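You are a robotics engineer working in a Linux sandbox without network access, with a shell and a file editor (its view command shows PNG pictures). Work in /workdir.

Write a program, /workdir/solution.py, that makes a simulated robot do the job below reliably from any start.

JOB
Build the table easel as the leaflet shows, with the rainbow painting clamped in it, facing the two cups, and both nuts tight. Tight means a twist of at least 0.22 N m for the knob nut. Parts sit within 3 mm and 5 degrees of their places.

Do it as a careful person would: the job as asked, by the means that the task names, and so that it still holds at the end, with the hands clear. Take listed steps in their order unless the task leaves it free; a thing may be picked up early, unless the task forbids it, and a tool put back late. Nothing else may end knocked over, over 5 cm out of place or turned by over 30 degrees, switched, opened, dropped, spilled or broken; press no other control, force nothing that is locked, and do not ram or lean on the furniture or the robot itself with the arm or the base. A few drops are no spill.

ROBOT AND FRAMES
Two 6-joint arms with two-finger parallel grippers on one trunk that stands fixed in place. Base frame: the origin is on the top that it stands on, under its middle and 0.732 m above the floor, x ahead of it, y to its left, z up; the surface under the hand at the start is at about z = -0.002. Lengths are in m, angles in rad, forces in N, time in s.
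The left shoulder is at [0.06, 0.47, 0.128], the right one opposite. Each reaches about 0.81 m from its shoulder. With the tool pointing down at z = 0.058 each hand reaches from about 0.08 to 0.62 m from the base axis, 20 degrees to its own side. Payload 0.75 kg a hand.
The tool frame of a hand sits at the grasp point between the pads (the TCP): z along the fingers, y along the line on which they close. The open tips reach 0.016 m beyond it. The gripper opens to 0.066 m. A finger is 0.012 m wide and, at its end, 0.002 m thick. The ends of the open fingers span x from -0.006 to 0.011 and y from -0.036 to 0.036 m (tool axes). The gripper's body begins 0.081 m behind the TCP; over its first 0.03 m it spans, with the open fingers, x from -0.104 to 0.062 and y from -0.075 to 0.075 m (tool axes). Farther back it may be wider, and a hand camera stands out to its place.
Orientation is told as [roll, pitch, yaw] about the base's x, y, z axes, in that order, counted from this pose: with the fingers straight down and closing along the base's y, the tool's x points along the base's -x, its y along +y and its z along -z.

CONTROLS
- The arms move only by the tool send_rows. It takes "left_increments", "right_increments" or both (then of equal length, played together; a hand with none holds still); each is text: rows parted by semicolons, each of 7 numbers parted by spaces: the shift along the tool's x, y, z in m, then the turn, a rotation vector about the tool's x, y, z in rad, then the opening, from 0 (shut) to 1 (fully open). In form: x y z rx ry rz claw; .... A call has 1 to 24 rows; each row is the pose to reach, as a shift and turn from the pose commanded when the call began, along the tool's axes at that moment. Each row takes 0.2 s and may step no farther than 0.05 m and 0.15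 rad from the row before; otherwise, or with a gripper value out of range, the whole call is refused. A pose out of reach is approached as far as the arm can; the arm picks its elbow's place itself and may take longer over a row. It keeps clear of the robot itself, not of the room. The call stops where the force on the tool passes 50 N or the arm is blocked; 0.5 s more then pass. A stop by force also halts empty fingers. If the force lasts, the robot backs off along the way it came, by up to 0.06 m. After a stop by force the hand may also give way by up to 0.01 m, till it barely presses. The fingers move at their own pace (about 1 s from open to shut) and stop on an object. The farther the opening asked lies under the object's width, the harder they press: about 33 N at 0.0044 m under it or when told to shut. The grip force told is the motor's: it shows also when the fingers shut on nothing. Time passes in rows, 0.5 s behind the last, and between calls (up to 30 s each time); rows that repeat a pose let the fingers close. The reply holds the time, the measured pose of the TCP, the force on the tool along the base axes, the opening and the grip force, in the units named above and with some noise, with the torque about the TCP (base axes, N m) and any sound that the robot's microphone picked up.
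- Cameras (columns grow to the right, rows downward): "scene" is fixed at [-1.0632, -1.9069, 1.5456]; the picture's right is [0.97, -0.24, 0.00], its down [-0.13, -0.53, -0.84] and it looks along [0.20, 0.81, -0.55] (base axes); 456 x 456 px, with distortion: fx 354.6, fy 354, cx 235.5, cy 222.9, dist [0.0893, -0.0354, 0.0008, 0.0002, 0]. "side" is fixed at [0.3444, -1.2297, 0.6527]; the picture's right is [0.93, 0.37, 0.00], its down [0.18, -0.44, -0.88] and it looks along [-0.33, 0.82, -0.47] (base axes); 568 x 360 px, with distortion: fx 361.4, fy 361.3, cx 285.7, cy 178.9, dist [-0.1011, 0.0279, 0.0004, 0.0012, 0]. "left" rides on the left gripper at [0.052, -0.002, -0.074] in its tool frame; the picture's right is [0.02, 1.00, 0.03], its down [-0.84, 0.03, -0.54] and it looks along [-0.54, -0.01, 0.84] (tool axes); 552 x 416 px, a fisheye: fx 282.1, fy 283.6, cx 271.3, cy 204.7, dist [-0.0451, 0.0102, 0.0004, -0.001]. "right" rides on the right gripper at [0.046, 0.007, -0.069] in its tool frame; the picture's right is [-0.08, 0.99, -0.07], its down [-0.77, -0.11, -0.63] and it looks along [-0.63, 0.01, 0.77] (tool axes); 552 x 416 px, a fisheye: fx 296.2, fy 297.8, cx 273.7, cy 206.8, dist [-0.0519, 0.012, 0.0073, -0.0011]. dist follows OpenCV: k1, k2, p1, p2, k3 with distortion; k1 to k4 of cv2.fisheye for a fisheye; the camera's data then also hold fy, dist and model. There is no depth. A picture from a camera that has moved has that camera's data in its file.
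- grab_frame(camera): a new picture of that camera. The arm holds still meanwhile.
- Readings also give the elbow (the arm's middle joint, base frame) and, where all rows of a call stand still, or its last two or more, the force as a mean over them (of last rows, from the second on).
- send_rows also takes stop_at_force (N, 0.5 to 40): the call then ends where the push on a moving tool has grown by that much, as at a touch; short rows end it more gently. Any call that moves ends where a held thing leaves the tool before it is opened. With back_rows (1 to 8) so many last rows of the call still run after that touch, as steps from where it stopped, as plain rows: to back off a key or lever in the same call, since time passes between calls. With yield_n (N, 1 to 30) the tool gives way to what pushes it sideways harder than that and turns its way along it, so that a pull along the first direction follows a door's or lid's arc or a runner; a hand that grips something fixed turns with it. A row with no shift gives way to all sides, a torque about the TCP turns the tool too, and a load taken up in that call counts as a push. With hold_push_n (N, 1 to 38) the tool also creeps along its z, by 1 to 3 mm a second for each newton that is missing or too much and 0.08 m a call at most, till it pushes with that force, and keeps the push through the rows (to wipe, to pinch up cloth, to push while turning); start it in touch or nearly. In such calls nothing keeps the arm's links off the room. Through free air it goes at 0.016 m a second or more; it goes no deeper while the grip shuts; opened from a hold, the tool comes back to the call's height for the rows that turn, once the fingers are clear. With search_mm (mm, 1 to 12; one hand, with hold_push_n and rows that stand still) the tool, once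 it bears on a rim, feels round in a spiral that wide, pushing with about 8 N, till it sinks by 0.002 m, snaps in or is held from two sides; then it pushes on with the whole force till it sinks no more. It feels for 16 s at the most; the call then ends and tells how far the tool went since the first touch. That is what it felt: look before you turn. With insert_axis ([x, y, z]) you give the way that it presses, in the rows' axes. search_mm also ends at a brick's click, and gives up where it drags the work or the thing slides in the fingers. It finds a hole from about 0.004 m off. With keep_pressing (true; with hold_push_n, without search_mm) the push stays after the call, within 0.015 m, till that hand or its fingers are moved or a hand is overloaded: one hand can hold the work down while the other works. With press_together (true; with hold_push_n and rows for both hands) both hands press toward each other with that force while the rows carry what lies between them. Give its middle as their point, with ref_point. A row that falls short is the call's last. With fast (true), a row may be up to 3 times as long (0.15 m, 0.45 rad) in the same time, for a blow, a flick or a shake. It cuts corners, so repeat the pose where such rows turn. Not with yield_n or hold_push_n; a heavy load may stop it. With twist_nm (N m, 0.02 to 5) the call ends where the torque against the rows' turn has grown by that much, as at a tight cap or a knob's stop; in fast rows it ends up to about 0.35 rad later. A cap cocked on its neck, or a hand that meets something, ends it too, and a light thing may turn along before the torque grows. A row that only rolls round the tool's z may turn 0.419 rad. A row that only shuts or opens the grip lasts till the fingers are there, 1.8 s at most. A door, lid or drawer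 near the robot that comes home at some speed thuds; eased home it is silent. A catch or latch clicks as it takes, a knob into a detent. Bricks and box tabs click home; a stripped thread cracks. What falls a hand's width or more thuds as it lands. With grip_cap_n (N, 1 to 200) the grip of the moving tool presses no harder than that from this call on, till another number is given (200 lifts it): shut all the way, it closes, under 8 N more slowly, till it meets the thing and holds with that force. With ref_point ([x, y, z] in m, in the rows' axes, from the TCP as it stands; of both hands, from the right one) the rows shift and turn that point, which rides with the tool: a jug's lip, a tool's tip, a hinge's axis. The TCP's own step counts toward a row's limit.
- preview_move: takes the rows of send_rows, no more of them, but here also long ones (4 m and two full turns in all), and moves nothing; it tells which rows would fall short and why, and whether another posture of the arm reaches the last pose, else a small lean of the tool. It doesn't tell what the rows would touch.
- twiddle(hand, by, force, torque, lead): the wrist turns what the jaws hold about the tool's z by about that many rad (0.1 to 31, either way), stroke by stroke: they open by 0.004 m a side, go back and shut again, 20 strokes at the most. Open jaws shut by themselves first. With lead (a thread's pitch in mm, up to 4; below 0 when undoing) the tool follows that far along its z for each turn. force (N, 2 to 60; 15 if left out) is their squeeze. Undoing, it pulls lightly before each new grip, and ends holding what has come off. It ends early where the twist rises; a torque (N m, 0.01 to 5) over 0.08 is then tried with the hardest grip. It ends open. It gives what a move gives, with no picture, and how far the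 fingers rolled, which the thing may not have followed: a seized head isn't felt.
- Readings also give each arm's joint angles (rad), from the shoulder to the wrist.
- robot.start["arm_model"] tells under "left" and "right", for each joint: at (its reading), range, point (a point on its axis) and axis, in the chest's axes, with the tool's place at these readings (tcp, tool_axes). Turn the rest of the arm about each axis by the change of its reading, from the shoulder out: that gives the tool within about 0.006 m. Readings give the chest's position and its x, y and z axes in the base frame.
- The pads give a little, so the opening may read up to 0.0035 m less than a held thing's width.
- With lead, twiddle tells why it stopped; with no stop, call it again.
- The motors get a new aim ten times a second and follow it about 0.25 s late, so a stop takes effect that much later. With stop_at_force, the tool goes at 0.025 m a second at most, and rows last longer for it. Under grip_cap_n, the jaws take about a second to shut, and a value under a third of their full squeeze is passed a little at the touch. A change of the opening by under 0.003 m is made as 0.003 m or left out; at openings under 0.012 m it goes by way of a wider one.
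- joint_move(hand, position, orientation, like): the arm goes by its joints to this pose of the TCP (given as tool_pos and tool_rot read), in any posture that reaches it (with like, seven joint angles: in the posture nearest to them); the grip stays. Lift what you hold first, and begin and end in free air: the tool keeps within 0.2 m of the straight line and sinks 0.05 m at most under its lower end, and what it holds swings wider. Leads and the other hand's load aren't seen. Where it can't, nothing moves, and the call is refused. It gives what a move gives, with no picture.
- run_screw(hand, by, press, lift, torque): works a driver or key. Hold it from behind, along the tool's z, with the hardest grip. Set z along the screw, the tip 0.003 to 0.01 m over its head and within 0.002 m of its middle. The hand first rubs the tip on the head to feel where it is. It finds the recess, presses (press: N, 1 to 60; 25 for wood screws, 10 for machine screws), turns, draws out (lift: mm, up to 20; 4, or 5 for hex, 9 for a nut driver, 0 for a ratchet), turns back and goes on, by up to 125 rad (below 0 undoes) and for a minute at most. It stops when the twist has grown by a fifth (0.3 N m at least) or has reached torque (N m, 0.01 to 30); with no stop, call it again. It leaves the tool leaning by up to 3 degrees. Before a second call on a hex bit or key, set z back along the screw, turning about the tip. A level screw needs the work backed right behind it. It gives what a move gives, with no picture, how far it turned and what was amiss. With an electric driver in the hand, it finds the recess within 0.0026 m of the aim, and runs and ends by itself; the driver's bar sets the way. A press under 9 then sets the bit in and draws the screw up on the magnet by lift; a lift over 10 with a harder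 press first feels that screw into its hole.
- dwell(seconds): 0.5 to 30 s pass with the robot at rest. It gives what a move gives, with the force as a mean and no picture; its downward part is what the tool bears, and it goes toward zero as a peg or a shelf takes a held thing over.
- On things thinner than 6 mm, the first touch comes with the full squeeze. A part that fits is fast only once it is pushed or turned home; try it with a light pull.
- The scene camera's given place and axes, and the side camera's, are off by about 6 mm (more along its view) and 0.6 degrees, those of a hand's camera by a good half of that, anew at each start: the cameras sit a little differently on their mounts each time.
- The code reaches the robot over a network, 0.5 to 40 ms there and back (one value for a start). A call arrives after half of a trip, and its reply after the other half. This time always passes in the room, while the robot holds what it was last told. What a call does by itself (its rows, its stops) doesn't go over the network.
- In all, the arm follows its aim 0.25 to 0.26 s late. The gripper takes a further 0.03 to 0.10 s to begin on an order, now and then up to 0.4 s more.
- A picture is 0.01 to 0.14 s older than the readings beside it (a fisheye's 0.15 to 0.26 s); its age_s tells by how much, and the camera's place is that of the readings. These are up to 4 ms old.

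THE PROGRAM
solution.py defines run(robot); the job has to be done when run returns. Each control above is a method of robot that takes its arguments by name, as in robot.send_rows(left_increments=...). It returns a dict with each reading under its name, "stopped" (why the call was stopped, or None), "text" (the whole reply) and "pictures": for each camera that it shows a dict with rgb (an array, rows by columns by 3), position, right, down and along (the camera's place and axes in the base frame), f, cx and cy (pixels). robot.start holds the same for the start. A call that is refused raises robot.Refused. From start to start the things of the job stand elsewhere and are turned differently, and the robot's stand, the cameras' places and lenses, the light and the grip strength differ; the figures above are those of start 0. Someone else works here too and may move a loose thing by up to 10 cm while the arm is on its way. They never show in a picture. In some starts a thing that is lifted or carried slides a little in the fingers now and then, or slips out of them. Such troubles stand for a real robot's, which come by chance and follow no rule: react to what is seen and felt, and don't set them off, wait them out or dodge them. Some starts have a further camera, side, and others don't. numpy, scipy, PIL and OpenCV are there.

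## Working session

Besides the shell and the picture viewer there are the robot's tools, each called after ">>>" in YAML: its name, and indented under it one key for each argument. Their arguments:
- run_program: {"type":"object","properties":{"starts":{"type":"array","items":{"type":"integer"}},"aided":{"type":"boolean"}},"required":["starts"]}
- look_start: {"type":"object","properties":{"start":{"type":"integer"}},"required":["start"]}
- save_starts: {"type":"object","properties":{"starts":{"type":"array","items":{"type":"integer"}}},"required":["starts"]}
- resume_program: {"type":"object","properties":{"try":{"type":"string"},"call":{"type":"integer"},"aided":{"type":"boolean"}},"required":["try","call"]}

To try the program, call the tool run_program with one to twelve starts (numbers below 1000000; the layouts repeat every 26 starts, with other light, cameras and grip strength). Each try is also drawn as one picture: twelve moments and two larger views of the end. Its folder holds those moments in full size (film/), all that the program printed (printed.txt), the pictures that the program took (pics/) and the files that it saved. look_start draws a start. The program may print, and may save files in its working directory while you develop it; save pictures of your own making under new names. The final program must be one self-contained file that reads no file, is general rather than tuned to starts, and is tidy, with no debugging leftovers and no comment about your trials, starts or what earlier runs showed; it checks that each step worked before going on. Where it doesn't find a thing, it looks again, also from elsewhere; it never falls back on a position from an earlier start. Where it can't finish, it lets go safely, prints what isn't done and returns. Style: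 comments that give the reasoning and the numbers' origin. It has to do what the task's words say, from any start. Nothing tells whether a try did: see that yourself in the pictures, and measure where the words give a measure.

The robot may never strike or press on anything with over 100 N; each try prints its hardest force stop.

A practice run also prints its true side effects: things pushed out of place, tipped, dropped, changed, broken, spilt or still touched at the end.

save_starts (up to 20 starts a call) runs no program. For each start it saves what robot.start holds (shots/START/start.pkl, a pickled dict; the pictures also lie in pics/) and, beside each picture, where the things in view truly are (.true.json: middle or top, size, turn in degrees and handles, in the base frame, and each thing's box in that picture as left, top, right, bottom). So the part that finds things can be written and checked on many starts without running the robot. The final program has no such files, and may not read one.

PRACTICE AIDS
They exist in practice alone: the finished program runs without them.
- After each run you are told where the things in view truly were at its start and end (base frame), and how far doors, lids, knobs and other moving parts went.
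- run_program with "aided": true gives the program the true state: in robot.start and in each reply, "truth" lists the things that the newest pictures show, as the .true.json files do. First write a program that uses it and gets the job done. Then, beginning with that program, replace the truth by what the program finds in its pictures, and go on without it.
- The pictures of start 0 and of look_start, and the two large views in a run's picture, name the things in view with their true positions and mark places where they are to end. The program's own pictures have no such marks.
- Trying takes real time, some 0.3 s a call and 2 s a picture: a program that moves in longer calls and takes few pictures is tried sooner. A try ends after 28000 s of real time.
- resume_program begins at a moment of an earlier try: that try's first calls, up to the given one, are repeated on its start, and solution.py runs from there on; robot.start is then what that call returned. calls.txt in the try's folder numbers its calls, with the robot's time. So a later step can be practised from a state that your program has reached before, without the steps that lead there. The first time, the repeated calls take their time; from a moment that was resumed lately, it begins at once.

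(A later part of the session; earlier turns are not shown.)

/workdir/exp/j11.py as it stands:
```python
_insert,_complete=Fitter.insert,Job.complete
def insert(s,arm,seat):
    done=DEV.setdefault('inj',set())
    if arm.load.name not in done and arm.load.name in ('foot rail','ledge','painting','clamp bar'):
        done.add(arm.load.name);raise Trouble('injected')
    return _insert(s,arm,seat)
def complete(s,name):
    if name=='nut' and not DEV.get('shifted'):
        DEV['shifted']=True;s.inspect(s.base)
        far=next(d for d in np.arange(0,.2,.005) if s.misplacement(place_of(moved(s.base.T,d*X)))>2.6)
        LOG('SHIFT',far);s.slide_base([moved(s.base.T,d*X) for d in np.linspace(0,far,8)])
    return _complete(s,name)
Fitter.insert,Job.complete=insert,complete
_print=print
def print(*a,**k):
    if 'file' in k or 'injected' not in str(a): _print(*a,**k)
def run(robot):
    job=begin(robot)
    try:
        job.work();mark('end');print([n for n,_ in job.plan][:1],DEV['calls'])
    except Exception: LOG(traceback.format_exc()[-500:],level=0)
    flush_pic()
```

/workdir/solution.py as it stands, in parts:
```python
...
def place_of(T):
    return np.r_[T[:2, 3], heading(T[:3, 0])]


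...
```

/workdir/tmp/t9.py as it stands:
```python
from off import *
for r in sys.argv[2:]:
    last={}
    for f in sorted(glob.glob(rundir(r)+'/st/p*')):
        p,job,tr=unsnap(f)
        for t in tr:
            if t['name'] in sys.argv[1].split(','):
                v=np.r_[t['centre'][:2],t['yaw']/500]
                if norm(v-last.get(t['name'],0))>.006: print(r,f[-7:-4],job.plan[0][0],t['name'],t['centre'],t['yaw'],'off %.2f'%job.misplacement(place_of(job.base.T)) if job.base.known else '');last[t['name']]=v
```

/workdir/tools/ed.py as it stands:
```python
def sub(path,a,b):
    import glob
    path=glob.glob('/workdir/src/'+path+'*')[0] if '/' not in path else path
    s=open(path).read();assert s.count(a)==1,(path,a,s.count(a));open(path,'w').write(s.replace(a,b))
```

>>> run_program:
  starts: [242,220,219,174,222,223,224]
  aided: true

```text
start 242: the program ran to its end; ended at 3005 s after 5999 calls; force stops 0; side effects: ea ribs was pushed out of place; picture: runs/068_start242/film.png
truly, at the start (base frame, m): easel base middle [0.38, 0.09, 0.014], turned -99.0 degrees; upright middle [0.383, 0.336, 0.023], turned 163.0 degrees; upright middle [0.429, 0.343, 0.02], turned -92.0 degrees; ledge peg middle [0.264, -0.222, 0.012], turned -16.0 degrees; ledge peg middle [0.292, -0.113, 0.012], turned 172.0 degrees; foot rail middle [0.116, -0.12, 0.005], turned 89.0 degrees; ledge middle [0.248, 0.387, 0.012], turned 59.0 degrees; rainbow painting middle [0.501, 0.273, 0.009], turned -77.0 degrees; clamp bar middle [0.314, -0.449, 0.004], turned -153.0 degrees; head rail middle [0.132, -0.344, 0.003], turned 9.0 degrees; steel cup middle [0.272, -0.338, 0.011], turned 128.0 degrees; steel cup middle [0.469, -0.302, 0.011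], turned -93.0 degrees; knob nut middle [0.181, -0.064, 0.004], turned 115.0 degrees; knob nut middle [0.191, 0.155, 0.004], turned -90.0 degrees; peg board middle [0.287, -0.137, 0.002], turned 74.0 degrees; clamp rest middle [0.39, -0.215, 0.003], turned -102.0 degrees
truly, at the end (base frame, m): easel base middle [0.233, 0.005, 0.023], turned -95.0 degrees; upright middle [0.248, -0.052, 0.133], turned -95.0 degrees; upright middle [0.258, 0.065, 0.13], turned -95.0 degrees; ledge peg middle [0.259, 0.079, 0.074], turned -153.0 degrees; foot rail middle [0.253, 0.004, 0.047], turned -95.0 degrees; ledge middle [0.241, 0.007, 0.099], turned -95.0 degrees; rainbow painting middle [0.235, 0.019, 0.145], turned -95.0 degrees; clamp bar middle [0.241, 0.01, 0.195], turned -95.0 degrees; head rail middle [0.254, 0.01, 0.23], turned -96.0 degrees; steel cup middle [0.272, -0.338, 0.011], turned 128.0 degrees; steel cup middle [0.518, -0.291, 0.011], turned -17.0 degrees; knob nut middle [0.248, -0.049, 0.249], turned -96.0 degrees; knob nut middle [0.258, 0.068, 0.247], turned 22.0 degrees; clamp rest middle [0.251, -0.105, 0.003], turned -134.0 degrees; peg board middle [0.207, 0.014, 0.002], turned 29.0 degrees; leaflet middle [0.605, -0.044, 0.131], turned -98.0 degrees
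Setback (fit the ledge): the ledge is no longer where it was.
Setback (fit the nuts): the right arm can't reach that far.
Setback (fit the nuts): the right arm can't reach that far.
Setback (fit the nuts): the nut is built in, but isn't in its place.
Setback (fit the nuts): the nut is built in, but isn't in its place.
Setback (fit the nuts): the nut is built in, but isn't in its place.
Setback (fit the nuts): the nut is built in, but isn't in its place.
Setback (fit the nuts): the nut is built in, but isn't in its place.
Setback (fit the nuts): the nut is built in, but isn't in its place.
['fit the nuts'] 5999

start 220: the program ran to its end; ended at 3642 s after 5557 calls; force stops 0; side effects: none; picture: runs/068_start220/film.png
truly, at the start (base frame, m): easel base middle [0.413, 0.028, 0.011], turned -72.0 degrees; upright middle [0.328, 0.3, 0.018], turned -75.0 degrees; upright middle [0.379, 0.316, 0.018], turned -75.0 degrees; foot rail middle [0.526, -0.405, 0.001], turned -147.0 degrees; ledge middle [0.333, -0.429, 0.009], turned -131.0 degrees; rainbow painting middle [0.482, 0.321, 0.049], turned -111.0 degrees; clamp bar middle [0.667, -0.313, 0.0], turned 106.0 degrees; head rail middle [0.172, -0.123, -0.001], turned 89.0 degrees; steel cup middle [0.288, -0.113, 0.008], turned 59.0 degrees; steel cup middle [0.489, -0.318, 0.008], turned -20.0 degrees; knob nut middle [0.229, 0.028, 0.0], turned 24.0 degrees; knob nut middle [0.236, -0.053, 0.0], turned -84.0 degrees; upright board middle [0.356, 0.319, 0.002], turned -75.0 degrees; slotted block middle [0.482, 0.321, 0.003], turned -111.0 degrees; clamp rest middle [0.447, -0.179, -0.001], turned 117.0 degrees; leaflet middle [0.627, 0.028, 0.126], turned -84.0 degrees
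truly, at the end (base frame, m): easel base middle [0.286, 0.01, 0.011], turned -92.0 degrees; upright middle [0.303, -0.049, 0.118], turned -92.0 degrees; upright middle [0.306, 0.067, 0.118], turned -92.0 degrees; ledge peg middle [0.307, 0.079, 0.064], turned 0.0 degrees; foot rail middle [0.306, 0.009, 0.035], turned -92.0 degrees; ledge middle [0.293, 0.01, 0.086], turned -92.0 degrees; rainbow painting middle [0.286, 0.011, 0.132], turned -92.0 degrees; clamp bar middle [0.291, 0.009, 0.181], turned -92.0 degrees; head rail middle [0.304, 0.01, 0.216], turned -92.0 degrees; steel cup middle [0.235, 0.049, 0.013], turned -24.0 degrees; steel cup middle [0.233, -0.025, 0.013], turned -171.0 degrees; knob nut middle [0.305, 0.067, 0.228], turned 139.0 degrees; knob nut middle [0.302, -0.049, 0.228], turned -54.0 degrees; top block middle [0.354, -0.582, 0.004], turned -32.0 degrees; drive roller middle [0.445, -0.644, 0.015], turned -170.0 degrees; spacer block middle [0.352, -0.726, 0.01], turned -128.0 degrees
[] 5557

start 219: the program ran to its end; ended at 3561 s after 3976 calls; force stops 0; side effects: none; picture: runs/068_start219/film.png
truly, at the start (base frame, m): easel base middle [0.379, 0.199, 0.011], turned -152.0 degrees; upright middle [0.338, 0.485, 0.016], turned -95.0 degrees; upright middle [0.393, 0.474, 0.017], turned -95.0 degrees; ledge peg middle [0.217, 0.254, 0.009], turned -18.0 degrees; ledge peg middle [0.193, 0.179, 0.009], turned 162.0 degrees; foot rail middle [0.325, -0.198, 0.001], turned -104.0 degrees; ledge middle [0.253, 0.492, 0.009], turned -80.0 degrees; rainbow painting middle [0.496, 0.487, 0.043], turned -114.0 degrees; clamp bar middle [0.203, -0.037, 0.0], turned 36.0 degrees; head rail middle [0.118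, -0.232, -0.001], turned -78.0 degrees; steel cup middle [0.216, -0.174, 0.008], turned 150.0 degrees; steel cup middle [0.409, -0.343, 0.008], turned 133.0 degrees; knob nut middle [0.228, 0.336, 0.0], turned 90.0 degrees; knob nut middle [0.179, 0.366, 0.0], turned 70.0 degrees; top roller middle [0.41, -0.531, 0.016], turned -2.0 degrees; drive roller middle [0.348, -0.541, 0.015], turned -2.0 degrees
truly, at the end (base frame, m): easel base middle [0.279, -0.008, 0.011], turned -89.0 degrees; upright middle [0.297, 0.052, 0.122], turned -89.0 degrees; upright middle [0.3, -0.068, 0.122], turned -89.0 degrees; ledge peg middle [0.298, 0.065, 0.066], turned 4.0 degrees; ledge peg middle [0.301, -0.08, 0.066], turned 163.0 degrees; foot rail middle [0.299, -0.008, 0.036], turned 91.0 degrees; ledge middle [0.286, -0.008, 0.089], turned -89.0 degrees; rainbow painting middle [0.279, -0.008, 0.136], turned -89.0 degrees; clamp bar middle [0.285, -0.008, 0.187], turned -89.0 degrees; head rail middle [0.297, -0.007, 0.223], turned 90.0 degrees; steel cup middle [0.223, 0.03, 0.014], turned -20.0 degrees; steel cup middle [0.225, -0.049, 0.014], turned -103.0 degrees; knob nut middle [0.298, -0.068, 0.235], turned 37.0 degrees; knob nut middle [0.296, 0.052, 0.235], turned -12.0 degrees; drive roller middle [0.348, -0.541, 0.015], turned -2.0 degrees; spacer block middle [0.249, -0.536, 0.008], turned -92.0 degrees
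Setback (fit the ledge): the ledge has turned in the fingers.
[] 3976

start 174: the program ran to its end; ended at 4139 s after 4759 calls; force stops 0; side effects: ea stand was pushed out of place; picture: runs/068_start174/film.png
truly, at the start (base frame, m): easel base middle [0.344, 0.115, 0.016], turned -86.0 degrees; upright middle [0.351, 0.384, 0.024], turned -63.0 degrees; upright middle [0.4, 0.358, 0.024], turned 163.0 degrees; ledge peg middle [0.249, 0.513, 0.014], turned 180.0 degrees; ledge peg middle [0.248, 0.432, 0.014], turned 0.0 degrees; foot rail middle [0.558, -0.219, 0.006], turned -32.0 degrees; ledge middle [0.189, -0.307, 0.014], turned -11.0 degrees; rainbow painting middle [0.444, 0.368, 0.028], turned -101.0 degrees; clamp bar middle [0.38, -0.136, 0.011], turned -74.0 degrees; head rail middle [0.285, -0.093, 0.004], turned -100.0 degrees; steel cup middle [0.135, -0.064, 0.013], turned -163.0 degrees; steel cup middle [0.146, -0.171, 0.013], turned -155.0 degrees; knob nut middle [0.193, 0.312, 0.005], turned -69.0 degrees; knob nut middle [0.133, 0.155, 0.005], turned 102.0 degrees; top roller middle [0.364, -0.553, 0.02], turned 156.0 degrees; drive roller middle [0.307, -0.539, 0.021], turned 155.0 degrees
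truly, at the end (base frame, m): easel base middle [0.274, 0.011, 0.016], turned -92.0 degrees; upright middle [0.292, -0.049, 0.125], turned -92.0 degrees; upright middle [0.296, 0.07, 0.125], turned -92.0 degrees; ledge peg middle [0.297, 0.082, 0.07], turned 7.0 degrees; ledge peg middle [0.292, -0.061, 0.07], turned 178.0 degrees; foot rail middle [0.294, 0.011, 0.04], turned 88.0 degrees; ledge middle [0.282, 0.011, 0.093], turned -92.0 degrees; rainbow painting middle [0.275, 0.011, 0.139], turned -92.0 degrees; clamp bar middle [0.281, 0.011, 0.19], turned -92.0 degrees; head rail middle [0.295, 0.011, 0.225], turned 88.0 degrees; steel cup middle [0.222, 0.052, 0.018], turned 89.0 degrees; steel cup middle [0.219, -0.024, 0.018], turned -84.0 degrees; knob nut middle [0.296, 0.07, 0.237], turned 165.0 degrees; knob nut middle [0.291, -0.049, 0.237], turned 140.0 degrees; drive roller middle [0.307, -0.539, 0.021], turned 155.0 degrees; top roller middle [0.364, -0.553, 0.02], turned 156.0 degrees
Setback (fit the uprights): as it is held now, the upright can't be put in.
Setback (fit the uprights): as it is held now, the upright can't be put in.
Setback (fit the foot rail): the foot rail slipped out of the right hand.
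Setback (fit the ledge): the ledge slipped out of the right hand.
[] 4759

start 222: the program ran to its end; ended at 2895 s after 3062 calls; force stops 0; side effects: none; picture: runs/068_start222/film.png
truly, at the start (base frame, m): easel base middle [0.394, -0.031, 0.013], turned -99.0 degrees; upright middle [0.348, 0.301, 0.021], turned -5.0 degrees; upright middle [0.404, 0.278, 0.021], turned -19.0 degrees; ledge peg middle [0.238, 0.298, 0.012], turned 1.0 degrees; ledge peg middle [0.24, 0.208, 0.012], turned -179.0 degrees; foot rail middle [0.399, -0.411, 0.004], turned 169.0 degrees; ledge middle [0.309, -0.245, 0.011], turned -90.0 degrees; rainbow painting middle [0.518, 0.248, 0.053], turned -107.0 degrees; clamp bar middle [0.391, -0.244, 0.009], turned -93.0 degrees; head rail middle [0.173, 0.008, 0.002], turned -68.0 degrees; steel cup middle [0.207, -0.404, 0.01], turned 162.0 degrees; steel cup middle [0.305, -0.489, 0.01], turned -30.0 degrees; knob nut middle [0.482, 0.388, 0.003], turned 137.0 degrees; knob nut middle [0.15, 0.31, 0.003], turned 88.0 degrees; upright board middle [0.38, 0.278, 0.004], turned -83.0 degrees; leaflet middle [0.618, -0.06, 0.137], turned -88.0 degrees
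truly, at the end (base frame, m): easel base middle [0.292, -0.008, 0.013], turned -90.0 degrees; upright middle [0.311, -0.067, 0.124], turned -90.0 degrees; upright middle [0.311, 0.052, 0.124], turned -90.0 degrees; ledge peg middle [0.312, 0.064, 0.068], turned 10.0 degrees; foot rail middle [0.312, -0.008, 0.038], turned 90.0 degrees; ledge middle [0.299, -0.008, 0.091], turned -90.0 degrees; rainbow painting middle [0.292, -0.009, 0.138], turned -90.0 degrees; clamp bar middle [0.298, -0.008, 0.189], turned -90.0 degrees; head rail middle [0.31, -0.008, 0.224], turned -90.0 degrees; steel cup middle [0.238, 0.031, 0.016], turned -20.0 degrees; steel cup middle [0.238, -0.046, 0.016], turned 121.0 degrees; knob nut middle [0.31, 0.052, 0.237], turned -122.0 degrees; knob nut middle [0.31, -0.067, 0.237], turned -20.0 degrees; corner block middle [0.246, 0.67, 0.011], turned -138.0 degrees; corner block middle [0.314, 0.68, 0.011], turned -100.0 degrees; top block middle [0.266, -0.693, 0.005], turned -110.0 degrees
Setback (fit the head rail): the head rail is no longer where it was.
[] 3062

start 223: the program ran to its end; ended at 3434 s after 2149 calls; force stops 0; side effects: none; picture: runs/068_start223/film.png
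truly, at the start (base frame, m): easel base middle [0.232, -0.012, 0.011], turned -86.0 degrees; upright middle [0.328, 0.26, 0.017], turned -161.0 degrees; upright middle [0.379, 0.249, 0.017], turned 179.0 degrees; ledge peg middle [0.171, 0.324, 0.008], turned 170.0 degrees; ledge peg middle [0.156, 0.238, 0.008], turned -10.0 degrees; foot rail middle [0.311, -0.581, 0.0], turned 174.0 degrees; ledge middle [0.258, -0.302, 0.009], turned -110.0 degrees; rainbow painting middle [0.463, 0.213, 0.053], turned 91.0 degrees; clamp bar middle [0.084, -0.278, -0.001], turned 133.0 degrees; head rail middle [0.323, -0.488, -0.002], turned 2.0 degrees; steel cup middle [0.288, -0.41, 0.008], turned -148.0 degrees; steel cup middle [0.458, -0.406, 0.008], turned -179.0 degrees; knob nut middle [0.265, 0.408, -0.001], turned -72.0 degrees; knob nut middle [0.452, 0.06, -0.001], turned -14.0 degrees; upright board middle [0.344, 0.254, -0.001], turned -91.0 degrees; slotted block middle [0.463, 0.213, 0.002], turned -89.0 degrees
truly, at the end (base frame, m): easel base middle [0.246, 0.008, 0.011], turned -86.0 degrees; upright middle [0.262, 0.074, 0.131], turned -86.0 degrees; upright middle [0.271, -0.055, 0.131], turned -86.0 degrees; ledge peg middle [0.262, 0.087, 0.071], turned 12.0 degrees; ledge peg middle [0.273, -0.069, 0.071], turned -176.0 degrees; foot rail middle [0.267, 0.009, 0.038], turned 94.0 degrees; ledge middle [0.253, 0.009, 0.095], turned -86.0 degrees; rainbow painting middle [0.246, 0.007, 0.146], turned -86.0 degrees; clamp bar middle [0.252, 0.008, 0.201], turned -86.0 degrees; head rail middle [0.265, 0.01, 0.24], turned -86.0 degrees; steel cup middle [0.19, -0.037, 0.014], turned 66.0 degrees; steel cup middle [0.184, 0.046, 0.014], turned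 63.0 degrees; knob nut middle [0.261, 0.074, 0.254], turned 29.0 degrees; knob nut middle [0.27, -0.055, 0.254], turned -34.0 degrees; corner block middle [0.283, 0.614, 0.007], turned -104.0 degrees; corner block middle [0.349, 0.647, 0.007], turned -93.0 degrees
Setback (fit the painting): the fingers didn't close on the painting.
Setback (fit the nuts): the left arm can't reach that far.
Setback (fit the nuts): the left arm can't reach that far.
[] 2149

start 224: the program ran to its end; ended at 3446 s after 2175 calls; force stops 0; side effects: none; picture: runs/068_start224/film.png
truly, at the start (base frame, m): easel base middle [0.388, 0.031, 0.018], turned -84.0 degrees; upright middle [0.305, 0.35, 0.026], turned -178.0 degrees; upright middle [0.37, 0.324, 0.024], turned -77.0 degrees; ledge peg middle [0.147, 0.282, 0.016], turned -176.0 degrees; ledge peg middle [0.153, 0.195, 0.016], turned 4.0 degrees; foot rail middle [0.301, -0.196, 0.008], turned 61.0 degrees; ledge middle [0.143, -0.086, 0.016], turned -95.0 degrees; rainbow painting middle [0.475, 0.331, 0.059], turned -83.0 degrees; clamp bar middle [0.42, -0.172, 0.013], turned -89.0 degrees; head rail middle [0.527, -0.436, 0.006], turned 41.0 degrees; steel cup middle [0.363, -0.431, 0.015], turned 124.0 degrees; steel cup middle [0.121, -0.279, 0.015], turned 172.0 degrees; knob nut middle [0.114, 0.044, 0.007], turned -12.0 degrees; knob nut middle [0.193, 0.039, 0.007], turned 58.0 degrees; peg board middle [0.154, 0.194, 0.005], turned -86.0 degrees; upright board middle [0.331, 0.335, 0.008], turned -77.0 degrees
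truly, at the end (base frame, m): easel base middle [0.295, 0.0, 0.018], turned -80.0 degrees; upright middle [0.304, 0.065, 0.132], turned -80.0 degrees; upright middle [0.325, -0.057, 0.132], turned -80.0 degrees; ledge peg middle [0.303, 0.078, 0.075], turned 27.0 degrees; ledge peg middle [0.328, -0.069, 0.075], turned -171.0 degrees; foot rail middle [0.315, 0.004, 0.044], turned 100.0 degrees; ledge middle [0.302, 0.002, 0.098], turned -80.0 degrees; rainbow painting middle [0.295, 0.0, 0.147], turned -80.0 degrees; clamp bar middle [0.301, 0.002, 0.2], turned -80.0 degrees; head rail middle [0.313, 0.005, 0.237], turned -81.0 degrees; steel cup middle [0.246, -0.048, 0.021], turned -17.0 degrees; steel cup middle [0.233, 0.031, 0.021], turned -60.0 degrees; knob nut middle [0.303, 0.065, 0.25], turned -71.0 degrees; knob nut middle [0.324, -0.057, 0.25], turned 75.0 degrees; top block middle [0.288, -0.572, 0.009], turned -139.0 degrees; spacer block middle [0.272, -0.666, 0.015], turned -87.0 degrees
Setback (bring the base within reach): the clamp bar is no longer where it was.
Setback (fit the pegs): the fingers didn't close on the peg.
[] 2175
```

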